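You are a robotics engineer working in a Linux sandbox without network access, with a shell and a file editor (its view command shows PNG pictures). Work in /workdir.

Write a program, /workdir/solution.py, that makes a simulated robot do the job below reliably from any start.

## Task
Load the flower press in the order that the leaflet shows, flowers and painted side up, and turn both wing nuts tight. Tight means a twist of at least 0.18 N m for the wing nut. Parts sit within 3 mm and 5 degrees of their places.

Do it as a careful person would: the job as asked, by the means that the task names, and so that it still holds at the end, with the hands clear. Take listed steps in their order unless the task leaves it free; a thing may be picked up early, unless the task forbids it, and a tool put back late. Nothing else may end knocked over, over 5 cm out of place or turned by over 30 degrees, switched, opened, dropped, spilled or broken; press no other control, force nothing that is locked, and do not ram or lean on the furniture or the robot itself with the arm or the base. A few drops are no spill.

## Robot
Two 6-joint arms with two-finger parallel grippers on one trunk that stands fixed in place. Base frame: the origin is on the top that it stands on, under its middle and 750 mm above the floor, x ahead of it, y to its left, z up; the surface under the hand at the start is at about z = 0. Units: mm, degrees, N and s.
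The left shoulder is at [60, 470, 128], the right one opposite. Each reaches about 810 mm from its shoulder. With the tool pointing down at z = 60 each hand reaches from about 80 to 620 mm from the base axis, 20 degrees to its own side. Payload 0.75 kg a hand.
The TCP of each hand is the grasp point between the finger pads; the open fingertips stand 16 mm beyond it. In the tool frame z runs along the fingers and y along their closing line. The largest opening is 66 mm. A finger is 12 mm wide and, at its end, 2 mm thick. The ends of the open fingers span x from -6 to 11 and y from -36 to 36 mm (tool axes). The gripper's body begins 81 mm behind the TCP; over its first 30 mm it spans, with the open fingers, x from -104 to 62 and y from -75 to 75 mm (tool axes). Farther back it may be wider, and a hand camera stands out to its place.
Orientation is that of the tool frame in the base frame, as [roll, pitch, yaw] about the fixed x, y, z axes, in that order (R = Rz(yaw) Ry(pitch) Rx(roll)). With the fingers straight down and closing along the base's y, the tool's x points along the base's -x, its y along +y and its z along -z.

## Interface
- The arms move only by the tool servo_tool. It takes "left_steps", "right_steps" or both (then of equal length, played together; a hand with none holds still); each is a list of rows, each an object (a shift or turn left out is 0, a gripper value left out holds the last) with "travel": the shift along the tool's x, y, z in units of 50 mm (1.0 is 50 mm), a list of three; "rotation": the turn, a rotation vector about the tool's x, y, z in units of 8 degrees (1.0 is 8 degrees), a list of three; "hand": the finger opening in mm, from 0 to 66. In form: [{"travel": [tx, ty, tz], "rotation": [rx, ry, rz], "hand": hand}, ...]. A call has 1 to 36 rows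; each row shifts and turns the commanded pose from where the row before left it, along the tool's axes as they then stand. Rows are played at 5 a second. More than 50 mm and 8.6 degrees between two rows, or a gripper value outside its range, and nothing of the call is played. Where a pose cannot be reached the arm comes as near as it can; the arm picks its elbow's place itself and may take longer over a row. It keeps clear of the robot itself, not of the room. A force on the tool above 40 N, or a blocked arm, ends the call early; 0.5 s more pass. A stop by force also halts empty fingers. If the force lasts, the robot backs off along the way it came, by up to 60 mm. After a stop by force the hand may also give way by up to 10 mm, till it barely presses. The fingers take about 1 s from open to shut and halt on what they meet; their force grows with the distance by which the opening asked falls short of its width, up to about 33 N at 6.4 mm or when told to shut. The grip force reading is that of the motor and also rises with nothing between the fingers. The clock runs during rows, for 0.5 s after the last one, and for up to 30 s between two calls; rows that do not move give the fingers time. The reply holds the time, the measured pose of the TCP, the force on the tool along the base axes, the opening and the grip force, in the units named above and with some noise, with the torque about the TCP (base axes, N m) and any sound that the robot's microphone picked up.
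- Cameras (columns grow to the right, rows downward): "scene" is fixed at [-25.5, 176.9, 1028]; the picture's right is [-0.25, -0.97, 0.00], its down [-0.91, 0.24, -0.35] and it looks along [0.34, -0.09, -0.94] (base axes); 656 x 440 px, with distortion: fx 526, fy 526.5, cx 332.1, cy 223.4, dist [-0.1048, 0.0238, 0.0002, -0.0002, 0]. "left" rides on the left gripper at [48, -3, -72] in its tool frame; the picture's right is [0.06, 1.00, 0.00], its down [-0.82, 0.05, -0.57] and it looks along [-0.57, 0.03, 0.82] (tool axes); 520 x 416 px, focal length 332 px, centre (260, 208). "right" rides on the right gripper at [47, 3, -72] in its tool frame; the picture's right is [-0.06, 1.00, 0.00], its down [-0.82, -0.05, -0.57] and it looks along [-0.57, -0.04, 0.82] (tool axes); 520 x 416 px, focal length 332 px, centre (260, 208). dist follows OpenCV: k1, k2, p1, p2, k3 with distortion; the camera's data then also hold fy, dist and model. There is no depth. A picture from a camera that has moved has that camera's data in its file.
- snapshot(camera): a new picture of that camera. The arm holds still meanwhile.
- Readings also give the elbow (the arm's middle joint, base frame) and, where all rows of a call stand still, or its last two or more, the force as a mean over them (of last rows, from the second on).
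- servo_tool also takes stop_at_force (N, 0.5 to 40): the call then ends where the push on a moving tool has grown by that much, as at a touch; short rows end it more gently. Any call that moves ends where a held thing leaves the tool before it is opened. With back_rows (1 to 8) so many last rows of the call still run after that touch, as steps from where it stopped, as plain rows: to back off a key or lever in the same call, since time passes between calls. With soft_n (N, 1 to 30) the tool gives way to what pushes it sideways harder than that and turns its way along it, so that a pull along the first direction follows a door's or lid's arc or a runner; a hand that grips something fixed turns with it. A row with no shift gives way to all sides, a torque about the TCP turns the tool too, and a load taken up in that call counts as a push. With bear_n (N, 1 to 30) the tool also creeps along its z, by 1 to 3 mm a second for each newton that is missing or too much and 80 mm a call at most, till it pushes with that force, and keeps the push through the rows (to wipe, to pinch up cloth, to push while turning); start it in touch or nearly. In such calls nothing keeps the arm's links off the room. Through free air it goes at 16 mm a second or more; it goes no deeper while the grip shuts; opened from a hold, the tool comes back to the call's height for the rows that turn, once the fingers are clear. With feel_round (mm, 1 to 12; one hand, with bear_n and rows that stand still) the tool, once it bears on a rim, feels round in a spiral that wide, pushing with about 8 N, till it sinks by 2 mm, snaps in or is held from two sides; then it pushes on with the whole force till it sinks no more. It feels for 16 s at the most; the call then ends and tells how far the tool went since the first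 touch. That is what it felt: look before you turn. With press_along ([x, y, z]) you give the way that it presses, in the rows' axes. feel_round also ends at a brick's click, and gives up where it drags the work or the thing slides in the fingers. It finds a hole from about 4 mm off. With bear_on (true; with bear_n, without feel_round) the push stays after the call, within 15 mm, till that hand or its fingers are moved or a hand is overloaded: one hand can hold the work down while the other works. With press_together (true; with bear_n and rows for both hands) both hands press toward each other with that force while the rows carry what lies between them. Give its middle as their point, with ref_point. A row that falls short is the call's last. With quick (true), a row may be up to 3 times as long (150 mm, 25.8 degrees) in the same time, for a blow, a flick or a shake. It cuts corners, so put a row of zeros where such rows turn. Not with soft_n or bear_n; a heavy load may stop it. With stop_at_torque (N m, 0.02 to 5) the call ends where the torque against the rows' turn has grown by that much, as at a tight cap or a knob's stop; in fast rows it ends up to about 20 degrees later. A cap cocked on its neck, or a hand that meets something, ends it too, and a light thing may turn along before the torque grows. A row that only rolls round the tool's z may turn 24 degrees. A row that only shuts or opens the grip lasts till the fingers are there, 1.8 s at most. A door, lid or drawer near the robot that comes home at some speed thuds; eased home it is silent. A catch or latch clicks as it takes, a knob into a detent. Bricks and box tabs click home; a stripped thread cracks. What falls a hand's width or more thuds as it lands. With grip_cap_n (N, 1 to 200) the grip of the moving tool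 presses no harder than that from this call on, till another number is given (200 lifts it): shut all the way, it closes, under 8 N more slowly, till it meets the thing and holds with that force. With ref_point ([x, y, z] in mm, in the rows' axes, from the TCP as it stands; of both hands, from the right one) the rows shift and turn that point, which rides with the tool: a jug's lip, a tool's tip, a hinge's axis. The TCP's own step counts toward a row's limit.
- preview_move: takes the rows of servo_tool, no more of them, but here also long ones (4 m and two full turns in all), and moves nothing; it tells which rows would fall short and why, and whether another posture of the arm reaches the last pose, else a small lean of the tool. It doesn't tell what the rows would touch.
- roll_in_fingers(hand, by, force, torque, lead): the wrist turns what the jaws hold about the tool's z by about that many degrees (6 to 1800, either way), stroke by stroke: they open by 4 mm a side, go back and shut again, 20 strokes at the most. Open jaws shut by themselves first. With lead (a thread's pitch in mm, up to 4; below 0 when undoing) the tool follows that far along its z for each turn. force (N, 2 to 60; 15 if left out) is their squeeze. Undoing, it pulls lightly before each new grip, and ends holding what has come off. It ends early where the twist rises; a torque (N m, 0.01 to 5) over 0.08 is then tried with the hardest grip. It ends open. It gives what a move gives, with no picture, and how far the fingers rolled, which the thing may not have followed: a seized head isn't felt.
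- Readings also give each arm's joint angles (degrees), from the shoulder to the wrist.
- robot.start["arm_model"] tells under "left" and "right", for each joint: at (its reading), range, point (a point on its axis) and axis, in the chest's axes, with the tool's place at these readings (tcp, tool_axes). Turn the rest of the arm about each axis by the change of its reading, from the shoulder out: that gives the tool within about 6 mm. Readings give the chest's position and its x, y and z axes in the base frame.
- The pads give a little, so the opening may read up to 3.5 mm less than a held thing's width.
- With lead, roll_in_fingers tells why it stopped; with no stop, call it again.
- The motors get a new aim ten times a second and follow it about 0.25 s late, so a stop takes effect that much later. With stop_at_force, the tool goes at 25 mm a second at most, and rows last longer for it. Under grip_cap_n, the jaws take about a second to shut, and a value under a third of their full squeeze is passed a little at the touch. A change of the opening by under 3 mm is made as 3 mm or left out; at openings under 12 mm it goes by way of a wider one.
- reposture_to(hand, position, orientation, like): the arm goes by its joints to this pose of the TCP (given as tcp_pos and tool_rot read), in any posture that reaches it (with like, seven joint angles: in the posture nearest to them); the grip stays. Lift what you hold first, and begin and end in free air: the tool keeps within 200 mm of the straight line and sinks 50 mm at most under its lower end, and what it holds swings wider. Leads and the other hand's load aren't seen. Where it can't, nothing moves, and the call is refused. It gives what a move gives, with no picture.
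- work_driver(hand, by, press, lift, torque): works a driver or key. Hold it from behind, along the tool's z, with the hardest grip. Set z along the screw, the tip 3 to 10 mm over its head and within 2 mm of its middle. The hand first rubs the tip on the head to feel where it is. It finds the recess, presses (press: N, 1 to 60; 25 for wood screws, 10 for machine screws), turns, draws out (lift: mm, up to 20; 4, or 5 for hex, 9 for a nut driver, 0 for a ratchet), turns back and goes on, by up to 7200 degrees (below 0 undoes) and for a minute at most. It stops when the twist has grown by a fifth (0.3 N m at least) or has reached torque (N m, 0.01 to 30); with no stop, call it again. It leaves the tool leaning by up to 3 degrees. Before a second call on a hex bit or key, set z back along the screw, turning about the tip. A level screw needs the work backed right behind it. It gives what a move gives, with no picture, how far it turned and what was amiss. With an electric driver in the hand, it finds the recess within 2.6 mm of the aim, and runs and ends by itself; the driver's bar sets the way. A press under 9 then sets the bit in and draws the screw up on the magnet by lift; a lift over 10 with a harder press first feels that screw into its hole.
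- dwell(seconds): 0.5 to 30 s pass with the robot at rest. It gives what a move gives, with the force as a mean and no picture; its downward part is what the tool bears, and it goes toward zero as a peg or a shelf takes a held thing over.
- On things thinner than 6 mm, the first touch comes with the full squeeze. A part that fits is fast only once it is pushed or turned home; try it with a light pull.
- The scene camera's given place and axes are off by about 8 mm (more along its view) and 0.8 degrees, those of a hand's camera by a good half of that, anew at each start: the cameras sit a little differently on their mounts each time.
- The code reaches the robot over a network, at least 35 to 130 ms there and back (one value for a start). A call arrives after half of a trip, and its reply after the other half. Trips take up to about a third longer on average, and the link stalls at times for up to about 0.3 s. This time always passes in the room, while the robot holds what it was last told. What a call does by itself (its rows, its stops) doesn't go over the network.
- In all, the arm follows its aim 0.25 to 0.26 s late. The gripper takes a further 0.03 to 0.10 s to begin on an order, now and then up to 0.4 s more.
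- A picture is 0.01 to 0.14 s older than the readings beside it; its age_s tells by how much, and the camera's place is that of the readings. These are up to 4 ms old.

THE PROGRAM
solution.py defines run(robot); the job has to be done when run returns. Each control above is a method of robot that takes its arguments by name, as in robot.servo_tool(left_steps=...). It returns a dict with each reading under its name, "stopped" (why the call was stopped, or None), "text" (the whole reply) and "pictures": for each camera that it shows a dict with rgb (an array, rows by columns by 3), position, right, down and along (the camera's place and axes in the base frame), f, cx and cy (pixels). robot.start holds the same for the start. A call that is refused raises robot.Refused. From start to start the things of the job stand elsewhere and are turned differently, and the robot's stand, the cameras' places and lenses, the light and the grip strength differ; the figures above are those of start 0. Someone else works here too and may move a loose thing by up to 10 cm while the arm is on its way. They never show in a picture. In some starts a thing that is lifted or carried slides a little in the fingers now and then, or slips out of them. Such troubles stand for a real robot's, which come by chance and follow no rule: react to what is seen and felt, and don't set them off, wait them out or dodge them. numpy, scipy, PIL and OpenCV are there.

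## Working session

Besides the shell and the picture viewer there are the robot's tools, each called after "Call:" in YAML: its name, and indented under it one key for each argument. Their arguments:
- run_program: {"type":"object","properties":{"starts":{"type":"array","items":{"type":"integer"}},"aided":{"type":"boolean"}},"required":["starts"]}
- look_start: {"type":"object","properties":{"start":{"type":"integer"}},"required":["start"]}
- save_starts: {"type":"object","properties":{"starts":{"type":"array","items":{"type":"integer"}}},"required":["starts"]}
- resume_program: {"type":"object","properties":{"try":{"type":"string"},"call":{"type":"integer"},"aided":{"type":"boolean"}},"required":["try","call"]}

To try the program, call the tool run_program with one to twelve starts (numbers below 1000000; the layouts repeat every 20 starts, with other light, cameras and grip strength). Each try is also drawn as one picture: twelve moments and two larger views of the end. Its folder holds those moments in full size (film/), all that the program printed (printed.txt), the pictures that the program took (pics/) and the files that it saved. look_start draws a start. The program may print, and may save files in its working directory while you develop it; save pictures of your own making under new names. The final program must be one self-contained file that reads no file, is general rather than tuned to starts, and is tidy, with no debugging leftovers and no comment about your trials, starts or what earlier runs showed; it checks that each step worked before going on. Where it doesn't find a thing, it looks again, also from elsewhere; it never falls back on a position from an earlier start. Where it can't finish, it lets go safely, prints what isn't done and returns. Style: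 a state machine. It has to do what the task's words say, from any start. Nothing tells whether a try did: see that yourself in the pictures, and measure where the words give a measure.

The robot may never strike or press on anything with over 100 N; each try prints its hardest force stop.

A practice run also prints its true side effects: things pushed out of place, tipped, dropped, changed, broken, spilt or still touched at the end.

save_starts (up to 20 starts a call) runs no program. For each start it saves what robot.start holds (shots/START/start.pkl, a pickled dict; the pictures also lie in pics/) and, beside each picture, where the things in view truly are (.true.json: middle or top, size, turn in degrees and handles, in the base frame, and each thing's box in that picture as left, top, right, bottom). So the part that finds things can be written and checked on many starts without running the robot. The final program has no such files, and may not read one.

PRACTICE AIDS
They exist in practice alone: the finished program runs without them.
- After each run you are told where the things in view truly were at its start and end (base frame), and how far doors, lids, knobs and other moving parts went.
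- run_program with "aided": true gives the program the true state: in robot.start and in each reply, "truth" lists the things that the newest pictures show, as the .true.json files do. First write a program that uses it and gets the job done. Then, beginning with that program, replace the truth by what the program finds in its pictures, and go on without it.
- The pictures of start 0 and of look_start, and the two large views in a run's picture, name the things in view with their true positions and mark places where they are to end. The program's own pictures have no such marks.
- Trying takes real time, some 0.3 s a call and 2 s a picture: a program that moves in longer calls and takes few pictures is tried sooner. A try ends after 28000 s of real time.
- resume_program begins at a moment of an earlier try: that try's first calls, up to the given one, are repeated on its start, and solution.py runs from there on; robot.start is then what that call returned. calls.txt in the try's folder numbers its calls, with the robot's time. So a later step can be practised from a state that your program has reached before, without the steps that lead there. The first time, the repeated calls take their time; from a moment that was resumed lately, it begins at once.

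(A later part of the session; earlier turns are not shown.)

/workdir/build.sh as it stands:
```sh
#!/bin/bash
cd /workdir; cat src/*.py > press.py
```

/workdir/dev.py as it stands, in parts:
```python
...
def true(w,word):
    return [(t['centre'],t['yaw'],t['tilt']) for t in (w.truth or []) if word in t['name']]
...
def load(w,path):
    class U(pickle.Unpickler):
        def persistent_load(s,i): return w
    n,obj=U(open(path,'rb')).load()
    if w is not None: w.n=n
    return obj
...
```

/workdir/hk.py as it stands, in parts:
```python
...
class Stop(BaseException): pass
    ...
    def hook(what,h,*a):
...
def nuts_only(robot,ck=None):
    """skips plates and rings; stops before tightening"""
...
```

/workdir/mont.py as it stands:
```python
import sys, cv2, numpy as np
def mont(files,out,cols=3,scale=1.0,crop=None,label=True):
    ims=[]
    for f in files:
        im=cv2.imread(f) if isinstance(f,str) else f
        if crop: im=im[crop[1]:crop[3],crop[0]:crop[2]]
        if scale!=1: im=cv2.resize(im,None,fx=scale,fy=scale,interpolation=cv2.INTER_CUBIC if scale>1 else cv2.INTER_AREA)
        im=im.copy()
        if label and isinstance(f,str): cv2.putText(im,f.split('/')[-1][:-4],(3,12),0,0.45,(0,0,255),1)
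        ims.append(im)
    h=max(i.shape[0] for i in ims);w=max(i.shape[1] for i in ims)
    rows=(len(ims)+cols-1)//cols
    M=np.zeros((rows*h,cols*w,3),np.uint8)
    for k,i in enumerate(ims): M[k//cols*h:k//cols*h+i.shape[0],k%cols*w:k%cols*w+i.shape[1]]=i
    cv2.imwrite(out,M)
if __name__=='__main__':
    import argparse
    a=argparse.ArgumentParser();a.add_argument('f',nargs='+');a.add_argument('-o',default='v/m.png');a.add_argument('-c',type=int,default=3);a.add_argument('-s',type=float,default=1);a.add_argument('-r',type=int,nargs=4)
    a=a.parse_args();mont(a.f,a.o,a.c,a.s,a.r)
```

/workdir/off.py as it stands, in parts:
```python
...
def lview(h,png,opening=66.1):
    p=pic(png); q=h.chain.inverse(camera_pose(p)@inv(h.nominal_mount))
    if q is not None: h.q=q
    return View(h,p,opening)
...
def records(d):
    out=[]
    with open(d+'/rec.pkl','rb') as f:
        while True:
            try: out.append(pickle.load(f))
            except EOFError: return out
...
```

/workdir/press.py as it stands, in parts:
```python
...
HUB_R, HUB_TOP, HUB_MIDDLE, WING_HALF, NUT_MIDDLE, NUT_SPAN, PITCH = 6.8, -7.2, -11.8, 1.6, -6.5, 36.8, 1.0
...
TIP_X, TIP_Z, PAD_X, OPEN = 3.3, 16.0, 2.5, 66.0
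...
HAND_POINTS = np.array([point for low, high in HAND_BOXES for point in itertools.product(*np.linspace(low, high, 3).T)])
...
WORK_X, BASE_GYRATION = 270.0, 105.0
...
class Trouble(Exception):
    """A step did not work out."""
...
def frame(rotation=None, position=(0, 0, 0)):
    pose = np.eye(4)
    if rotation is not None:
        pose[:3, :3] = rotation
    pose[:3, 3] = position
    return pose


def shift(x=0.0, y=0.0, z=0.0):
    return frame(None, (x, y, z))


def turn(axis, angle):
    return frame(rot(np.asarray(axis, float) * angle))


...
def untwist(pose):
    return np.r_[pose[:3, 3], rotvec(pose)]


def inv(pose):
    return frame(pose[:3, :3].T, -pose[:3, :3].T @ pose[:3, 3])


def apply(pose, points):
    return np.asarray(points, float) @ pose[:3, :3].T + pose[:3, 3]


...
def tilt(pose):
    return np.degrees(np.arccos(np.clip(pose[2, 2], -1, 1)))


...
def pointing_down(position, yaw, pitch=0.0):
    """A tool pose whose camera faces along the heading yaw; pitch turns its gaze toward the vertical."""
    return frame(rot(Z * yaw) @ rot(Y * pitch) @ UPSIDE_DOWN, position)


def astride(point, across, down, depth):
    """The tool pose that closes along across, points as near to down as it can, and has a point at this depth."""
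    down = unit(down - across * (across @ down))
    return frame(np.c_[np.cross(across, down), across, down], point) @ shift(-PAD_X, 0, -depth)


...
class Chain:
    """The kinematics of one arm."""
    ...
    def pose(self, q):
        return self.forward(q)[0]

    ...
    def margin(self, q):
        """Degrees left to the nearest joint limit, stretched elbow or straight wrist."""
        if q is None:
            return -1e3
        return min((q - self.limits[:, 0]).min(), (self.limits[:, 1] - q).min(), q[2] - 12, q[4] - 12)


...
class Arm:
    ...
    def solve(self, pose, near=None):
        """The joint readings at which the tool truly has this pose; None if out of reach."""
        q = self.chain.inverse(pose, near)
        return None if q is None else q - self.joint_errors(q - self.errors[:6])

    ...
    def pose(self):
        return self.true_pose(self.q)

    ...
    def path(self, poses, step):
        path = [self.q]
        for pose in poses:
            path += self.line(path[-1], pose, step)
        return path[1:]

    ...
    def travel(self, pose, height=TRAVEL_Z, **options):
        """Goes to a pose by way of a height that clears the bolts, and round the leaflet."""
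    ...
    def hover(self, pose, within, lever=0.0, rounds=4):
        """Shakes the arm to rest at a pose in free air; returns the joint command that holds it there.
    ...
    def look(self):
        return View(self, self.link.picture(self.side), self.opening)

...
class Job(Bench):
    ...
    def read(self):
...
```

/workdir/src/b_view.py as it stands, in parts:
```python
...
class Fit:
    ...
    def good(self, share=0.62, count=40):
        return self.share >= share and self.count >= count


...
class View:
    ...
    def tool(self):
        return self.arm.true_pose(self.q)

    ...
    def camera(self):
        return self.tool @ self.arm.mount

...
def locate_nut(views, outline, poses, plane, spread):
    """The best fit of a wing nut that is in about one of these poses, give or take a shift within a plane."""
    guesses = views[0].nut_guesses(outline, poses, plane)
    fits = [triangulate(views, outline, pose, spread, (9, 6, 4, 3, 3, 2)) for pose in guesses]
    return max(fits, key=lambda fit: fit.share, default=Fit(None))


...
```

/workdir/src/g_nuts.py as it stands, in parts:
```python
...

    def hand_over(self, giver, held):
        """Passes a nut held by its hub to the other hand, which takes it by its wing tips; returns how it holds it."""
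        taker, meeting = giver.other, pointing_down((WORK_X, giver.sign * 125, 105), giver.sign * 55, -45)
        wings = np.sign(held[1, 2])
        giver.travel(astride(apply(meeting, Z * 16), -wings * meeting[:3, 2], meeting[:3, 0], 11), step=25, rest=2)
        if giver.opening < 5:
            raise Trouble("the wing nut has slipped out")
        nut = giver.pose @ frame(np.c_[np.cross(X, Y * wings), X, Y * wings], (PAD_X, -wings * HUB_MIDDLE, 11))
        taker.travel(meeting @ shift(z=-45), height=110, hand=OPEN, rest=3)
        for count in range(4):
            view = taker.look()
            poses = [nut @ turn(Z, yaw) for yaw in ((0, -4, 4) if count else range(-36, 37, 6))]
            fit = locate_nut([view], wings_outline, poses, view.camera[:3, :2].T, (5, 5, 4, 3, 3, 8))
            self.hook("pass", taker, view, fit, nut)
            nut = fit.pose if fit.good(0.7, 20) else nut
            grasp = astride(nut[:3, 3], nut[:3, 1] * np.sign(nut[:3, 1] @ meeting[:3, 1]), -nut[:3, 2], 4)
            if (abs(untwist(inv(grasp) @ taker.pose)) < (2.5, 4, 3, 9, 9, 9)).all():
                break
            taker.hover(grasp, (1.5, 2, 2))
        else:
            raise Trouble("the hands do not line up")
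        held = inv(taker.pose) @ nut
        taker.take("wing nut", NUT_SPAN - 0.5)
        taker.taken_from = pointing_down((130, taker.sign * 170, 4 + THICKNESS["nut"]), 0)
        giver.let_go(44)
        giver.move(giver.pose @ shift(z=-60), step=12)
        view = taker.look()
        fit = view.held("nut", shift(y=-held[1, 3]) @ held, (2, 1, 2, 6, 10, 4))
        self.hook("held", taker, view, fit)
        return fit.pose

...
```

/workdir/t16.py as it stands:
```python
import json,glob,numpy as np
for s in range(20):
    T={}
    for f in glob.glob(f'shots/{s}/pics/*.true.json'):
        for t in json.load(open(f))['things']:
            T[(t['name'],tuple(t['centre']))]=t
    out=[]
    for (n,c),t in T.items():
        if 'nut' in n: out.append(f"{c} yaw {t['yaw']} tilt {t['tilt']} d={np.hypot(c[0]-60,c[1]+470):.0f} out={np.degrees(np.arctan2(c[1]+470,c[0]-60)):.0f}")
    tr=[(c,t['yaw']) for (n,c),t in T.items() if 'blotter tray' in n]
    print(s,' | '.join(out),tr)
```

View /workdir/v/m.png

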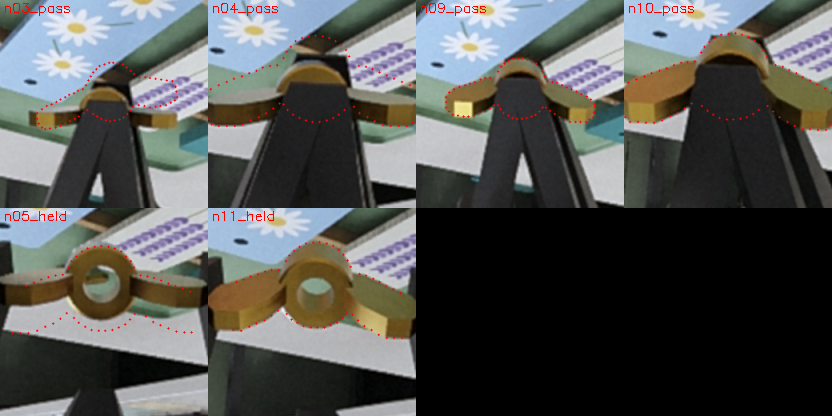

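```bash
cd /workdir; python3 - <<'E'
s=open('src/g_nuts.py').read()
a=s.index('    def hand_over('); b=s.index('        held = inv(taker.pose) @ nut')
new='''    def hand_over(self, giver, held):
        """Passes a nut held by its hub to the other hand, which takes it by its wing tips; returns how it holds it."""
        taker, meeting = giver.other, pointing_down((WORK_X, giver.sign * 125, 110), giver.sign * 55, -45)
        wings, lean = np.sign(held[1, 2]), 0.7 * np.degrees(np.arcsin(held[2, 2]))
        held = (shift(PAD_X, 0, 11) @ turn(X, wings * lean)
                @ frame(np.c_[Z * wings, X, Y * wings], Y * -wings * HUB_MIDDLE))
        giver.travel(meeting @ frame(np.diag([wings, -wings, -1]), (PAD_X, 0, 4)) @ inv(held), step=25, rest=2)
        if giver.opening < 5:
            raise Trouble("the wing nut has slipped out")
        nut = giver.pose @ held
        taker.travel(meeting @ shift(z=-45), height=110, hand=OPEN, rest=3)
        for _ in range(4):
            view = taker.look()
            poses = [nut @ turn(Z, yaw) @ turn(Y, lean) for yaw in range(-24, 25, 8) for lean in range(-18, 19, 6)]
            fit = locate_nut([view], wings_outline, poses, view.camera[:3, :2].T, (5, 5, 4, 3, 5, 8))
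            self.hook("pass", taker, view, fit, nut)
            nut = fit.pose if fit.good(0.7, 20) else nut
            grasp = astride(nut[:3, 3], nut[:3, 1] * np.sign(nut[:3, 1] @ meeting[:3, 1]), -nut[:3, 2], 4)
            if (abs(untwist(inv(grasp) @ taker.pose)) < (2.5, 4, 3, 9, 9, 9)).all():
                break
            taker.hover(grasp, (1.5, 2, 2))
        else:
            raise Trouble("the hands do not line up")
'''
open('src/g_nuts.py','w').write(s[:a]+new+s[b:])
E
./build.sh
cat > t30.py <<'E'
from off import *
J=load(None,'runs/040_start13/ck_96.pkl')
for giver in J.hands[1:]:
    taker=giver.other
    for wings in (1,-1):
      for lean in (-10,0,17,22):
        meeting=pointing_down((WORK_X,giver.sign*125,110),giver.sign*55,-45)
        held = (shift(PAD_X, 0, 11) @ turn(X, wings * lean) @ frame(np.c_[Z * wings, X, Y * wings], Y * -wings * HUB_MIDDLE))
        sh=meeting @ frame(np.diag([wings, -wings, -1]), (PAD_X, 0, 4)) @ inv(held)
        q=giver.solve(sh); pts=apply(sh,HAND_POINTS)
        print(giver.side,wings,lean,round(held[2,2],2),round(180-tilt(sh)),q.round(),round(giver.chain.margin(q)),pts[pts[:,2].argmin()],pts[:,0].max().round())
    for p in (-25,-35,-45,-55,-65):
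        m=pointing_down((WORK_X,giver.sign*125,110),giver.sign*55,p); q=taker.solve(m); pts=apply(m,HAND_POINTS)
        print(p,q.round(),round(taker.chain.margin(q)),pts[pts[:,2].argmin()])
# offline check of the first pass
giver,taker=J.right,J.left
recs=records('runs/040_start13')
for i,(n,k,r) in enumerate(recs,81):
    if 96<i<108: print(i,n,k.get('camera'),r.get('time_s'))
r=recs[98-81][2]
giver.q=np.array(r['right_joint angles'])[Chain.MOVING]
wings=np.sign(J.held[1,2]); print(np.degrees(np.arcsin(J.held[2,2])))
held = (shift(PAD_X, 0, 11) @ turn(X, wings * 17) @ frame(np.c_[Z * wings, X, Y * wings], Y * -wings * HUB_MIDDLE))
nut=giver.pose@held
for png in sorted(glob.glob('runs/040_start13/pics/*left.png'))[-7:]:
    v=lview(taker,png)
    if np.linalg.norm(v.tool[:3,3]-nut[:3,3])>70: continue
    t=time.time()
    poses = [nut @ turn(Z, yaw) @ turn(Y, lean) for yaw in range(-24, 25, 8) for lean in range(-18, 19, 6)]
    f=locate_nut([v], wings_outline, poses, v.camera[:3, :2].T, (5, 5, 4, 3, 5, 8))
    print(png,untwist(inv(nut)@f.pose),f.share,f.count,tilt(f.pose),time.time()-t)
E
python3 t30.py; ls runs/040_start13/pics/*left.png
```

```text
right 1 -10 -0.17 35 [ 40.  10. 108.  40.  64. -12.] 52 [ 342.76 -172.24   97.38] 437.0
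right 1 0 0.0 45 [ 35.  12. 111.  51.  67. -22.] 55 [ 342.17 -171.41   85.04] 446.0
right 1 17 0.29 62 [ 30.  18. 113.  66.  75. -38.] 51 [ 338.4  -166.02   65.1 ] 466.0
right 1 22 0.37 67 [ 29.  20. 114.  70.  78. -41.] 48 [ 358.7  -203.73   57.3 ] 470.0
right -1 -10 -0.17 35 [ 40.   9. 110.  41.  64. 168.] 7 [ 289.51 -209.53   97.38] 422.0
right -1 0 0.0 45 [ 35.  11. 112.  51.  66. 157.] 18 [ 288.92 -208.69   85.04] 440.0
right -1 17 0.29 62 [ 30.  17. 115.  67.  75. 142.] 33 [ 285.15 -203.3    65.1 ] 462.0
right -1 22 0.37 67 [ 28.  20. 115.  70.  78. 138.] 37 [ 313.64 -235.27   57.3 ] 466.0
-25 [ 73.  44.  49. -10.  64.  22.] 26 [ 199.62 -125.61  124.51]
-35 [ 74.  37.  64. -17.  46.  28.] 33 [ 198.52 -124.04  117.37]
-45 [ 75.  33.  76. -30.  31.  40.] 19 [ 198.15 -123.51  110.  ]
-55 [ 76.  31.  85. -59.  20.  70.] 8 [204.9  -58.17  98.79]
-65 [  77.   31.   91. -107.   20.  117.] 8 [206.81 -60.91  82.97]
97 servo_tool None 209.9
98 servo_tool None 213.1
99 snapshot left None
100 servo_tool None 217.4
101 servo_tool None 221.3
102 servo_tool None 224.7
103 servo_tool None 228.1
104 snapshot left None
105 servo_tool None 229.9
106 servo_tool None 231.5
107 servo_tool None 233.3
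24.733004407079264
runs/040_start13/pics/179_left.png [ 3.64 -0.91 -2.48 -4.02 17.06 -0.59] 1.0 38.0 44.81449337269924 0.15289759635925293
runs/040_start13/pics/183_left.png [ 2.98 -1.35 -3.17 -3.19 16.93 -0.21] 0.9512195121951219 39.0 44.94198867308042 0.14701271057128906
runs/040_start13/pics/187_left.png [ 3.43 -1.39 -2.32 -3.25 16.68 -0.62] 0.8292682926829268 34.0 45.18464151511432 0.1498887538909912
runs/040_start13/pics/126_left.png
runs/040_start13/pics/132_left.png
runs/040_start13/pics/137_left.png
runs/040_start13/pics/142_left.png
runs/040_start13/pics/149_left.png
runs/040_start13/pics/153_left.png
runs/040_start13/pics/179_left.png
runs/040_start13/pics/183_left.png
runs/040_start13/pics/187_left.png
runs/040_start13/pics/190_left.png
runs/040_start13/pics/197_left.png
runs/040_start13/pics/201_left.png
```

```bash
cd /workdir; sed -i 's/giver.sign \* 55, -45)/giver.sign * 55, -40)/' src/g_nuts.py; ./build.sh; sed -i "s/\[-7:\]/[:3]/" t30.py; python3 t30.py | tail -3; python3 t16.py | cut -c1-200; python3 - <<'E'
import json,glob
for s in range(20):
    t=json.load(open(glob.glob(f'/workdir/shots/{s}/pics/*scene*.true.json')[0]))
    t=t if isinstance(t,list) else t.get('things',t)
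    print(s,[(x['centre'],x['yaw']) for x in t if 'leaflet' in x['name'] or 'base' in x['name']])
E
```

```text
runs/040_start13/pics/126_left.png [ 2.17 -1.61 -2.2   0.11 -4.07  2.47] 1.0 36.0 65.95903918458025 0.14298582077026367
runs/040_start13/pics/132_left.png [ 0.59 -1.57 -3.1  -0.79  2.73  2.27] 0.9166666666666666 33.0 59.16922921948863 0.14207148551940918
runs/040_start13/pics/137_left.png [ 2.06 -1.24 -2.09 -1.92  2.3   1.33] 0.9444444444444444 34.0 59.589882594322134 0.1568291187286377
0 (356.0, -377.0, 12.0) yaw -28.0 tilt 90 d=310 out=17 | (549.0, -217.0, 6.0) yaw 83.0 tilt 114 d=551 out=27 [((357.0, -255.0, 9.0), -90.0)]
1 (349.0, -449.0, 12.0) yaw 108.0 tilt 90 d=290 out=4 [((351.0, -328.0, 9.0), -90.0)]
2 (406.0, -367.0, 12.0) yaw 71.0 tilt 90 d=361 out=17 | (509.0, -419.0, 6.0) yaw -5.0 tilt 114 d=452 out=6 [((357.0, -255.0, 9.0), -90.0)]
3 (340.0, -445.0, 12.0) yaw 135.0 tilt 90 d=281 out=5 | (533.0, -335.0, 6.0) yaw 9.0 tilt 114 d=492 out=16 [((357.0, -355.0, 9.0), -90.0)]
4 (402.0, -389.0, 12.0) yaw -28.0 tilt 90 d=351 out=13 | (551.0, -210.0, 6.0) yaw 99.0 tilt 114 d=556 out=28 []
5 (377.0, -348.0, 15.0) yaw -10.0 tilt 0 d=340 out=21 [((357.0, -255.0, 9.0), -90.0)]
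6 (369.0, -342.0, 15.0) yaw -12.0 tilt 0 d=334 out=23 | (556.0, -272.0, 6.0) yaw -34.0 tilt 114 d=534 out=22 [((352.0, -249.0, 9.0), -92.0)]
7 (390.0, -436.0, 12.0) yaw 94.0 tilt 90 d=332 out=6 | (567.0, -385.0, 6.0) yaw -172.0 tilt 114 d=514 out=10 []
8 (358.0, -415.0, 12.0) yaw 44.0 tilt 90 d=303 out=10 [((357.0, -305.0, 9.0), -90.0)]
9 (378.0, -425.0, 15.0) yaw -11.0 tilt 0 d=321 out=8 | (527.0, -444.0, 8.0) yaw -152.0 tilt 83 d=468 out=3 [((359.0, -331.0, 9.0), -91.0)]
10 (377.0, -448.0, 15.0) yaw -10.0 tilt 0 d=318 out=4 | (609.0, -418.0, 6.0) yaw 148.0 tilt 114 d=551 out=5 []
11 (400.0, -400.0, 7.0) yaw 180.0 tilt 104 d=347 out=12 | (420.0, -464.0, 7.0) yaw -171.0 tilt 90 d=360 out=1 [((357.0, -255.0, 9.0), -90.0)]
12 (344.0, -503.0, 12.0) yaw -112.0 tilt 19 d=286 out=-7 | (539.0, -329.0, 7.0) yaw -64.0 tilt 90 d=499 out=16 [((357.0, -355.0, 9.0), -90.0)]
13 (396.0, -340.0, 12.0) yaw -171.0 tilt 90 d=360 out=21 | (607.0, -357.0, 6.0) yaw -57.0 tilt 114 d=559 out=12 [((357.0, -255.0, 9.0), -90.0)]
14 (330.0, -481.0, 12.0) yaw -99.0 tilt 90 d=270 out=-2 | (598.0, -316.0, 6.0) yaw 98.0 tilt 114 d=560 out=16 []
15 (360.0, -455.0, 12.0) yaw 111.0 tilt 90 d=300 out=3 | (490.0, -468.0, 12.0) yaw 3.0 tilt 90 d=430 out=0 [((355.0, -362.0, 9.0), -87.0)]
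16 (360.0, -397.0, 9.0) yaw 124.0 tilt 75 d=309 out=14 | (425.0, -405.0, 6.0) yaw -176.0 tilt 114 d=371 out=10 [((357.0, -255.0, 9.0), -90.0)]
17 (363.0, -470.0, 12.0) yaw 176.0 tilt 90 d=303 out=0 | (585.0, -318.0, 6.0) yaw 150.0 tilt 114 d=547 out=16 [((358.0, -367.0, 9.0), -89.0)]
18 (377.0, -448.0, 15.0) yaw -10.0 tilt 0 d=318 out=4 | (475.0, -510.0, 6.0) yaw -138.0 tilt 114 d=417 out=-6 []
19 (321.0, -498.0, 10.0) yaw -88.0 tilt 93 d=262 out=-6 | (474.0, -485.0, 12.0) yaw 1.0 tilt 90 d=414 out=-2 []
0 [([343.0, -36.0, 41.0], 4.0)]
1 [([374.0, -65.0, 41.0], -160.0)]
2 [([304.0, 21.0, 41.0], -134.0)]
3 [([294.0, -68.0, 41.0], 74.0)]
4 [([277.0, 19.0, 41.0], -30.0)]
5 [([285.0, 87.0, 41.0], -153.0)]
6 [([274.0, 21.0, 41.0], -9.0)]
7 [([282.0, -72.0, 41.0], -148.0)]
8 [([270.0, -50.0, 41.0], -148.0)]
9 [([295.0, -61.0, 41.0], 151.0)]
10 [([295.0, -10.0, 41.0], -177.0)]
11 [([269.0, 21.0, 41.0], 122.0)]
12 [([350.0, 10.0, 41.0], 46.0)]
13 [([339.0, 128.0, 41.0], 20.0)]
14 [([322.0, -85.0, 41.0], 44.0), ([630.0, -50.0, 133.0], -90.0)]
15 [([391.0, -31.0, 41.0], -24.0)]
16 [([386.0, 17.0, 41.0], -155.0)]
17 [([270.0, -114.0, 41.0], -30.0)]
18 [([263.0, -46.0, 41.0], -41.0)]
19 [([351.0, -71.0, 41.0], 116.0)]
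```

```bash
cd /workdir; cat > solution.py <<'E'
import sys; sys.path.insert(0,'/workdir')
from hk import *
def run(robot):
    nuts_only(robot)
E
```

```text
(no output)
```

Call:
run_program:
  starts: [0,1,4,9,11,12,16,19]
  aided: true

```text
start 0: the program ran to its end; ended at 901 s after 557 calls; force stops 0; side effects: none; picture: runs/041_start0/film.png
truly, at the start (base frame, mm): flower press base middle [343.0, -36.0, 41.0], turned 4.0 degrees; corrugated card middle [241.0, 291.0, 16.0], turned -84.0 degrees; lavender blotter middle [395.0, -220.0, 16.0], turned -91.0 degrees; corrugated card middle [315.0, 297.0, 16.0], turned -85.0 degrees; fern blotter middle [245.0, -220.0, 16.0], turned -90.0 degrees; corrugated card middle [391.0, 304.0, 16.0], turned -86.0 degrees; daisy blotter middle [319.0, -220.0, 16.0], turned -89.0 degrees; corrugated card middle [464.0, 310.0, 16.0], turned -87.0 degrees; painted top board middle [469.0, -220.0, 19.0], turned -90.0 degrees; bobbin spacer middle [344.0, 447.0, 12.0], turned -91.0 degrees; washer middle [247.0, -350.0, 15.0], turned -90.0 degrees; bobbin spacer middle [390.0, 429.0, 12.0], turned 105.0 degrees; washer middle [302.0, -350.0, 15.0], turned -90.0 degrees; wing nut middle [356.0, -377.0, 12.0], turned -28.0 degrees; wing nut middle [549.0, -217.0, 6.0], turned 83.0 degrees; blotter tray middle [357.0, -255.0, 9.0], turned -90.0 degrees
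truly, at the end (base frame, mm): flower press base middle [273.0, -3.0, 41.0], turned -5.0 degrees; corrugated card middle [241.0, 291.0, 16.0], turned -84.0 degrees; lavender blotter middle [395.0, -220.0, 16.0], turned -91.0 degrees; corrugated card middle [315.0, 297.0, 16.0], turned -85.0 degrees; fern blotter middle [245.0, -220.0, 16.0], turned -90.0 degrees; corrugated card middle [391.0, 304.0, 16.0], turned -86.0 degrees; daisy blotter middle [319.0, -220.0, 16.0], turned -89.0 degrees; corrugated card middle [464.0, 310.0, 16.0], turned -87.0 degrees; painted top board middle [469.0, -220.0, 19.0], turned -90.0 degrees; bobbin spacer middle [344.0, 447.0, 12.0], turned -91.0 degrees; washer middle [247.0, -350.0, 15.0], turned -90.0 degrees; bobbin spacer middle [390.0, 429.0, 12.0], turned 105.0 degrees; wing nut middle [205.0, 4.0, 85.0], turned -95.0 degrees; wing nut middle [341.0, -9.0, 85.0], turned -95.0 degrees; blotter tray middle [357.0, -255.0, 9.0], turned -90.0 degrees; card tray middle [350.0, 335.0, 7.0], turned -85.0 degrees
fit_nut: the wing nut is not on its bolt
fetch_nut: no loose wing nut is to be seen
fetch_nut: no loose wing nut is to be seen
fetch_nut: no loose wing nut is to be seen
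fetch_nut: no loose wing nut is to be seen
fetch_nut: no loose wing nut is to be seen
Not done: fit a nut, tighten a nut, tighten a nut, tighten a nut, put the press back

start 1: the program ran to its end; ended at 312 s after 154 calls; force stops 0; side effects: none; picture: runs/041_start1/film.png
truly, at the start (base frame, mm): flower press base middle [374.0, -65.0, 41.0], turned -160.0 degrees; corrugated card middle [222.0, 215.0, 16.0], turned -89.0 degrees; lavender blotter middle [389.0, -293.0, 16.0], turned -91.0 degrees; corrugated card middle [296.0, 214.0, 16.0], turned -90.0 degrees; fern blotter middle [239.0, -293.0, 16.0], turned -90.0 degrees; corrugated card middle [372.0, 214.0, 16.0], turned -91.0 degrees; daisy blotter middle [313.0, -293.0, 16.0], turned -89.0 degrees; corrugated card middle [446.0, 213.0, 16.0], turned -92.0 degrees; painted top board middle [463.0, -293.0, 19.0], turned -90.0 degrees; bobbin spacer middle [386.0, 401.0, 7.0], turned 44.0 degrees; washer middle [241.0, -423.0, 15.0], turned -90.0 degrees; bobbin spacer middle [310.0, 334.0, 12.0], turned -9.0 degrees; washer middle [296.0, -423.0, 15.0], turned -90.0 degrees; wing nut middle [349.0, -449.0, 12.0], turned 108.0 degrees; blotter tray middle [351.0, -328.0, 9.0], turned -90.0 degrees; card tray middle [334.0, 249.0, 7.0], turned -91.0 degrees
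truly, at the end (base frame, mm): flower press base middle [271.0, 0.0, 41.0], turned 175.0 degrees; corrugated card middle [222.0, 215.0, 16.0], turned -89.0 degrees; lavender blotter middle [390.0, -292.0, 16.0], turned -91.0 degrees; corrugated card middle [296.0, 214.0, 16.0], turned -90.0 degrees; fern blotter middle [240.0, -292.0, 16.0], turned -90.0 degrees; corrugated card middle [372.0, 214.0, 16.0], turned -91.0 degrees; daisy blotter middle [314.0, -292.0, 16.0], turned -89.0 degrees; corrugated card middle [446.0, 213.0, 16.0], turned -92.0 degrees; painted top board middle [464.0, -292.0, 19.0], turned -90.0 degrees; bobbin spacer middle [386.0, 401.0, 7.0], turned 44.0 degrees; washer middle [242.0, -422.0, 15.0], turned -90.0 degrees; bobbin spacer middle [310.0, 334.0, 12.0], turned -9.0 degrees; washer middle [297.0, -422.0, 15.0], turned -90.0 degrees; wing nut middle [339.0, -5.0, 85.0], turned 85.0 degrees; wing nut middle [203.0, 6.0, 85.0], turned 85.0 degrees; blotter tray middle [352.0, -327.0, 9.0], turned -90.0 degrees

start 4: the program ran to its end; ended at 478 s after 234 calls; force stops 0; side effects: none; picture: runs/041_start4/film.png
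truly, at the start (base frame, mm): flower press base middle [277.0, 19.0, 41.0], turned -30.0 degrees; corrugated card middle [247.0, 286.0, 16.0], turned -86.0 degrees; lavender blotter middle [392.0, -258.0, 16.0], turned -91.0 degrees; corrugated card middle [321.0, 289.0, 16.0], turned -87.0 degrees; fern blotter middle [242.0, -258.0, 16.0], turned -90.0 degrees; corrugated card middle [397.0, 292.0, 16.0], turned -88.0 degrees; daisy blotter middle [316.0, -258.0, 16.0], turned -89.0 degrees; corrugated card middle [470.0, 296.0, 16.0], turned -89.0 degrees; painted top board middle [466.0, -257.0, 19.0], turned -90.0 degrees; bobbin spacer middle [293.0, 418.0, 12.0], turned -88.0 degrees; washer middle [245.0, -388.0, 15.0], turned -90.0 degrees; bobbin spacer middle [377.0, 435.0, 12.0], turned 113.0 degrees; washer middle [300.0, -388.0, 15.0], turned -90.0 degrees; wing nut middle [402.0, -389.0, 12.0], turned -28.0 degrees; wing nut middle [551.0, -210.0, 6.0], turned 99.0 degrees; card tray middle [357.0, 326.0, 7.0], turned -88.0 degrees
truly, at the end (base frame, mm): flower press base middle [268.0, 2.0, 41.0], turned -8.0 degrees; corrugated card middle [247.0, 286.0, 16.0], turned -86.0 degrees; lavender blotter middle [392.0, -258.0, 16.0], turned -91.0 degrees; corrugated card middle [321.0, 289.0, 16.0], turned -87.0 degrees; fern blotter middle [242.0, -258.0, 16.0], turned -90.0 degrees; corrugated card middle [397.0, 292.0, 16.0], turned -88.0 degrees; daisy blotter middle [316.0, -258.0, 16.0], turned -89.0 degrees; corrugated card middle [470.0, 296.0, 16.0], turned -89.0 degrees; painted top board middle [466.0, -257.0, 19.0], turned -90.0 degrees; washer middle [245.0, -388.0, 15.0], turned -90.0 degrees; bobbin spacer middle [377.0, 435.0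, 12.0], turned 113.0 degrees; washer middle [300.0, -388.0, 15.0], turned -90.0 degrees; wing nut middle [335.0, -8.0, 85.0], turned -98.0 degrees; wing nut middle [201.0, 12.0, 85.0], turned -98.0 degrees; blotter tray middle [355.0, -293.0, 9.0], turned -90.0 degrees; card tray middle [357.0, 326.0, 7.0], turned -88.0 degrees
fit_nut: the right arm was stopped on its way

start 9: the program ran to its end; ended at 304 s after 148 calls; force stops 0; side effects: none; picture: runs/041_start9/film.png
truly, at the start (base frame, mm): flower press base middle [295.0, -61.0, 41.0], turned 151.0 degrees; corrugated card middle [243.0, 210.0, 16.0], turned -88.0 degrees; lavender blotter middle [398.0, -297.0, 16.0], turned -92.0 degrees; corrugated card middle [317.0, 210.0, 16.0], turned -89.0 degrees; fern blotter middle [248.0, -295.0, 16.0], turned -91.0 degrees; corrugated card middle [393.0, 211.0, 16.0], turned -90.0 degrees; daisy blotter middle [322.0, -296.0, 16.0], turned -90.0 degrees; corrugated card middle [467.0, 212.0, 16.0], turned -91.0 degrees; painted top board middle [472.0, -298.0, 19.0], turned -91.0 degrees; bobbin spacer middle [294.0, 340.0, 12.0], turned -89.0 degrees; washer middle [248.0, -425.0, 15.0], turned -91.0 degrees; bobbin spacer middle [374.0, 400.0, 7.0], turned 81.0 degrees; washer middle [303.0, -426.0, 15.0], turned -91.0 degrees; wing nut middle [378.0, -425.0, 15.0], turned -11.0 degrees; wing nut middle [527.0, -444.0, 8.0], turned -152.0 degrees; blotter tray middle [359.0, -331.0, 9.0], turned -91.0 degrees
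truly, at the end (base frame, mm): flower press base middle [266.0, -3.0, 41.0], turned 173.0 degrees; corrugated card middle [243.0, 210.0, 16.0], turned -88.0 degrees; lavender blotter middle [397.0, -297.0, 16.0], turned -92.0 degrees; corrugated card middle [317.0, 210.0, 16.0], turned -89.0 degrees; fern blotter middle [247.0, -295.0, 16.0], turned -91.0 degrees; corrugated card middle [393.0, 211.0, 16.0], turned -90.0 degrees; daisy blotter middle [321.0, -296.0, 16.0], turned -90.0 degrees; corrugated card middle [467.0, 212.0, 16.0], turned -91.0 degrees; painted top board middle [471.0, -298.0, 19.0], turned -91.0 degrees; bobbin spacer middle [294.0, 340.0, 12.0], turned -89.0 degrees; washer middle [248.0, -425.0, 15.0], turned -91.0 degrees; washer middle [303.0, -426.0, 15.0], turned -91.0 degrees; wing nut middle [199.0, 5.0, 85.0], turned -97.0 degrees; wing nut middle [334.0, -11.0, 85.0], turned 84.0 degrees; card tray middle [355.0, 246.0, 7.0], turned -89.0 degrees; blotter tray middle [359.0, -331.0, 9.0], turned -91.0 degrees

start 11: the program ran to its end; ended at 391 s after 186 calls; force stops 0; side effects: none; picture: runs/041_start11/film.png
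truly, at the start (base frame, mm): flower press base middle [269.0, 21.0, 41.0], turned 122.0 degrees; corrugated card middle [216.0, 313.0, 16.0], turned -93.0 degrees; lavender blotter middle [395.0, -220.0, 16.0], turned -91.0 degrees; corrugated card middle [290.0, 307.0, 16.0], turned -94.0 degrees; fern blotter middle [245.0, -220.0, 16.0], turned -90.0 degrees; corrugated card middle [365.0, 301.0, 16.0], turned -95.0 degrees; daisy blotter middle [319.0, -220.0, 16.0], turned -89.0 degrees; corrugated card middle [439.0, 295.0, 16.0], turned -96.0 degrees; painted top board middle [469.0, -220.0, 19.0], turned -90.0 degrees; bobbin spacer middle [340.0, 448.0, 12.0], turned 4.0 degrees; washer middle [247.0, -350.0, 15.0], turned -90.0 degrees; bobbin spacer middle [293.0, 501.0, 7.0], turned 178.0 degrees; washer middle [302.0, -350.0, 15.0], turned -90.0 degrees; wing nut middle [400.0, -400.0, 7.0], turned 180.0 degrees; wing nut middle [420.0, -464.0, 7.0], turned -171.0 degrees; blotter tray middle [357.0, -255.0, 9.0], turned -90.0 degrees
truly, at the end (base frame, mm): flower press base middle [279.0, 1.0, 41.0], turned 172.0 degrees; corrugated card middle [216.0, 313.0, 16.0], turned -93.0 degrees; lavender blotter middle [395.0, -220.0, 16.0], turned -91.0 degrees; corrugated card middle [290.0, 307.0, 16.0], turned -94.0 degrees; fern blotter middle [245.0, -220.0, 16.0], turned -90.0 degrees; corrugated card middle [365.0, 301.0, 16.0], turned -95.0 degrees; daisy blotter middle [319.0, -220.0, 16.0], turned -89.0 degrees; corrugated card middle [439.0, 295.0, 16.0], turned -96.0 degrees; painted top board middle [469.0, -220.0, 19.0], turned -90.0 degrees; washer middle [247.0, -350.0, 15.0], turned -90.0 degrees; bobbin spacer middle [293.0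, 501.0, 7.0], turned 178.0 degrees; washer middle [302.0, -350.0, 15.0], turned -90.0 degrees; wing nut middle [211.0, 10.0, 85.0], turned 82.0 degrees; wing nut middle [346.0, -9.0, 85.0], turned 81.0 degrees; blotter tray middle [357.0, -255.0, 9.0], turned -90.0 degrees; card tray middle [330.0, 339.0, 7.0], turned -95.0 degrees

start 12: the program ran to its end; ended at 374 s after 170 calls; force stops 0; side effects: none; picture: runs/041_start12/film.png
truly, at the start (base frame, mm): flower press base middle [350.0, 10.0, 41.0], turned 46.0 degrees; corrugated card middle [229.0, 277.0, 16.0], turned -97.0 degrees; lavender blotter middle [395.0, -320.0, 16.0], turned -91.0 degrees; corrugated card middle [303.0, 267.0, 16.0], turned -98.0 degrees; fern blotter middle [245.0, -320.0, 16.0], turned -90.0 degrees; corrugated card middle [378.0, 256.0, 16.0], turned -99.0 degrees; daisy blotter middle [319.0, -320.0, 16.0], turned -89.0 degrees; corrugated card middle [451.0, 246.0, 16.0], turned -100.0 degrees; painted top board middle [469.0, -320.0, 19.0], turned -90.0 degrees; bobbin spacer middle [299.0, 399.0, 12.0], turned -98.0 degrees; washer middle [247.0, -450.0, 15.0], turned -90.0 degrees; bobbin spacer middle [341.0, 380.0, 12.0], turned -121.0 degrees; washer middle [302.0, -450.0, 15.0], turned -90.0 degrees; wing nut middle [344.0, -503.0, 12.0], turned -112.0 degrees; wing nut middle [539.0, -329.0, 7.0], turned -64.0 degrees; blotter tray middle [357.0, -355.0, 9.0], turned -90.0 degrees
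truly, at the end (base frame, mm): flower press base middle [282.0, -4.0, 41.0], turned 7.0 degrees; corrugated card middle [229.0, 277.0, 16.0], turned -97.0 degrees; lavender blotter middle [395.0, -321.0, 16.0], turned -91.0 degrees; corrugated card middle [303.0, 267.0, 16.0], turned -98.0 degrees; fern blotter middle [245.0, -320.0, 16.0], turned -90.0 degrees; corrugated card middle [378.0, 256.0, 16.0], turned -99.0 degrees; daisy blotter middle [319.0, -321.0, 16.0], turned -89.0 degrees; corrugated card middle [451.0, 246.0, 16.0], turned -100.0 degrees; painted top board middle [469.0, -321.0, 19.0], turned -90.0 degrees; bobbin spacer middle [299.0, 399.0, 12.0], turned -98.0 degrees; washer middle [246.0, -450.0, 15.0], turned -90.0 degrees; bobbin spacer middle [341.0, 380.0, 12.0], turned -121.0 degrees; washer middle [301.0, -451.0, 15.0], turned -90.0 degrees; wing nut middle [215.0, -12.0, 85.0], turned 93.0 degrees; wing nut middle [350.0, 4.0, 85.0], turned -82.0 degrees; card tray middle [345.0, 296.0, 7.0], turned -98.0 degrees

start 16: the program ran to its end; ended at 894 s after 563 calls; force stops 0; side effects: none; picture: runs/041_start16/film.png
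truly, at the start (base frame, mm): flower press base middle [386.0, 17.0, 41.0], turned -155.0 degrees; corrugated card middle [244.0, 278.0, 16.0], turned -86.0 degrees; lavender blotter middle [395.0, -220.0, 16.0], turned -91.0 degrees; corrugated card middle [318.0, 282.0, 16.0], turned -87.0 degrees; fern blotter middle [245.0, -220.0, 16.0], turned -90.0 degrees; corrugated card middle [394.0, 286.0, 16.0], turned -88.0 degrees; daisy blotter middle [319.0, -220.0, 16.0], turned -89.0 degrees; corrugated card middle [468.0, 289.0, 16.0], turned -89.0 degrees; painted top board middle [469.0, -220.0, 19.0], turned -90.0 degrees; bobbin spacer middle [290.0, 411.0, 12.0], turned -87.0 degrees; washer middle [247.0, -350.0, 15.0], turned -90.0 degrees; bobbin spacer middle [344.0, 429.0, 12.0], turned 9.0 degrees; washer middle [302.0, -350.0, 15.0], turned -90.0 degrees; wing nut middle [360.0, -397.0, 9.0], turned 124.0 degrees; wing nut middle [425.0, -405.0, 6.0], turned -176.0 degrees; blotter tray middle [357.0, -255.0, 9.0], turned -90.0 degrees
truly, at the end (base frame, mm): flower press base middle [285.0, -8.0, 41.0], turned 176.0 degrees; corrugated card middle [244.0, 278.0, 16.0], turned -86.0 degrees; lavender blotter middle [395.0, -220.0, 16.0], turned -91.0 degrees; corrugated card middle [318.0, 282.0, 16.0], turned -87.0 degrees; fern blotter middle [245.0, -220.0, 16.0], turned -90.0 degrees; corrugated card middle [394.0, 286.0, 16.0], turned -88.0 degrees; daisy blotter middle [319.0, -220.0, 16.0], turned -89.0 degrees; corrugated card middle [468.0, 289.0, 16.0], turned -89.0 degrees; painted top board middle [469.0, -220.0, 19.0], turned -90.0 degrees; bobbin spacer middle [290.0, 411.0, 12.0], turned -87.0 degrees; washer middle [247.0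, -350.0, 15.0], turned -90.0 degrees; bobbin spacer middle [344.0, 429.0, 12.0], turned 9.0 degrees; washer middle [302.0, -350.0, 15.0], turned -90.0 degrees; wing nut middle [353.0, -12.0, 85.0], turned 86.0 degrees; wing nut middle [139.0, 167.0, 10.0], turned -89.0 degrees; blotter tray middle [357.0, -255.0, 9.0], turned -90.0 degrees
fit_nut: the left hand cannot reach [345.  -6. 123.]
fit_nut: the wing nut is not on its bolt
fetch_nut: no loose wing nut is to be seen
fetch_nut: no loose wing nut is to be seen
fetch_nut: no loose wing nut is to be seen
fetch_nut: no loose wing nut is to be seen
fetch_nut: no loose wing nut is to be seen
fetch_nut: no loose wing nut is to be seen
Not done: fit a nut, tighten a nut, tighten a nut, tighten a nut, put the press back

start 19: the program ran to its end; ended at 972 s after 475 calls; force stops 0; side effects: none; picture: runs/041_start19/film.png
truly, at the start (base frame, mm): flower press base middle [351.0, -71.0, 41.0], turned 116.0 degrees; corrugated card middle [235.0, 235.0, 16.0], turned -92.0 degrees; lavender blotter middle [390.0, -327.0, 16.0], turned -97.0 degrees; corrugated card middle [309.0, 230.0, 16.0], turned -93.0 degrees; fern blotter middle [241.0, -311.0, 16.0], turned -96.0 degrees; corrugated card middle [385.0, 225.0, 16.0], turned -94.0 degrees; daisy blotter middle [315.0, -319.0, 16.0], turned -95.0 degrees; corrugated card middle [459.0, 221.0, 16.0], turned -95.0 degrees; painted top board middle [464.0, -335.0, 19.0], turned -96.0 degrees; bobbin spacer middle [295.0, 361.0, 12.0], turned -94.0 degrees; washer middle [229.0, -441.0, 15.0], turned -96.0 degrees; bobbin spacer middle [375.0, 356.0, 12.0], turned -94.0 degrees; washer middle [284.0, -446.0, 15.0], turned -96.0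 degrees; wing nut middle [321.0, -498.0, 10.0], turned -88.0 degrees; wing nut middle [474.0, -485.0, 12.0], turned 1.0 degrees; card tray middle [349.0, 263.0, 7.0], turned -94.0 degrees
truly, at the end (base frame, mm): flower press base middle [262.0, 18.0, 41.0], turned -176.0 degrees; corrugated card middle [235.0, 235.0, 16.0], turned -92.0 degrees; lavender blotter middle [390.0, -325.0, 16.0], turned -97.0 degrees; corrugated card middle [309.0, 230.0, 16.0], turned -93.0 degrees; fern blotter middle [241.0, -309.0, 16.0], turned -96.0 degrees; corrugated card middle [385.0, 225.0, 16.0], turned -94.0 degrees; daisy blotter middle [315.0, -317.0, 16.0], turned -95.0 degrees; corrugated card middle [459.0, 221.0, 16.0], turned -95.0 degrees; painted top board middle [464.0, -334.0, 19.0], turned -96.0 degrees; washer middle [229.0, -439.0, 15.0], turned -96.0 degrees; bobbin spacer middle [375.0, 356.0, 12.0], turned -94.0 degrees; washer middle [284.0, -445.0, 15.0], turned -96.0 degrees; wing nut middle [194.0, 13.0, 85.0], turned -86.0 degrees; wing nut middle [330.0, 23.0, 85.0], turned -163.0 degrees; card tray middle [349.0, 263.0, 7.0], turned -94.0 degrees; blotter tray middle [349.0, -356.0, 9.0], turned -96.0 degrees
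fit_nut: the wing nut is not on its bolt
fit_nut: the wing nut is not on its bolt
fit_nut: the wing nut is not on its bolt
fetch_base: the press was missed
```

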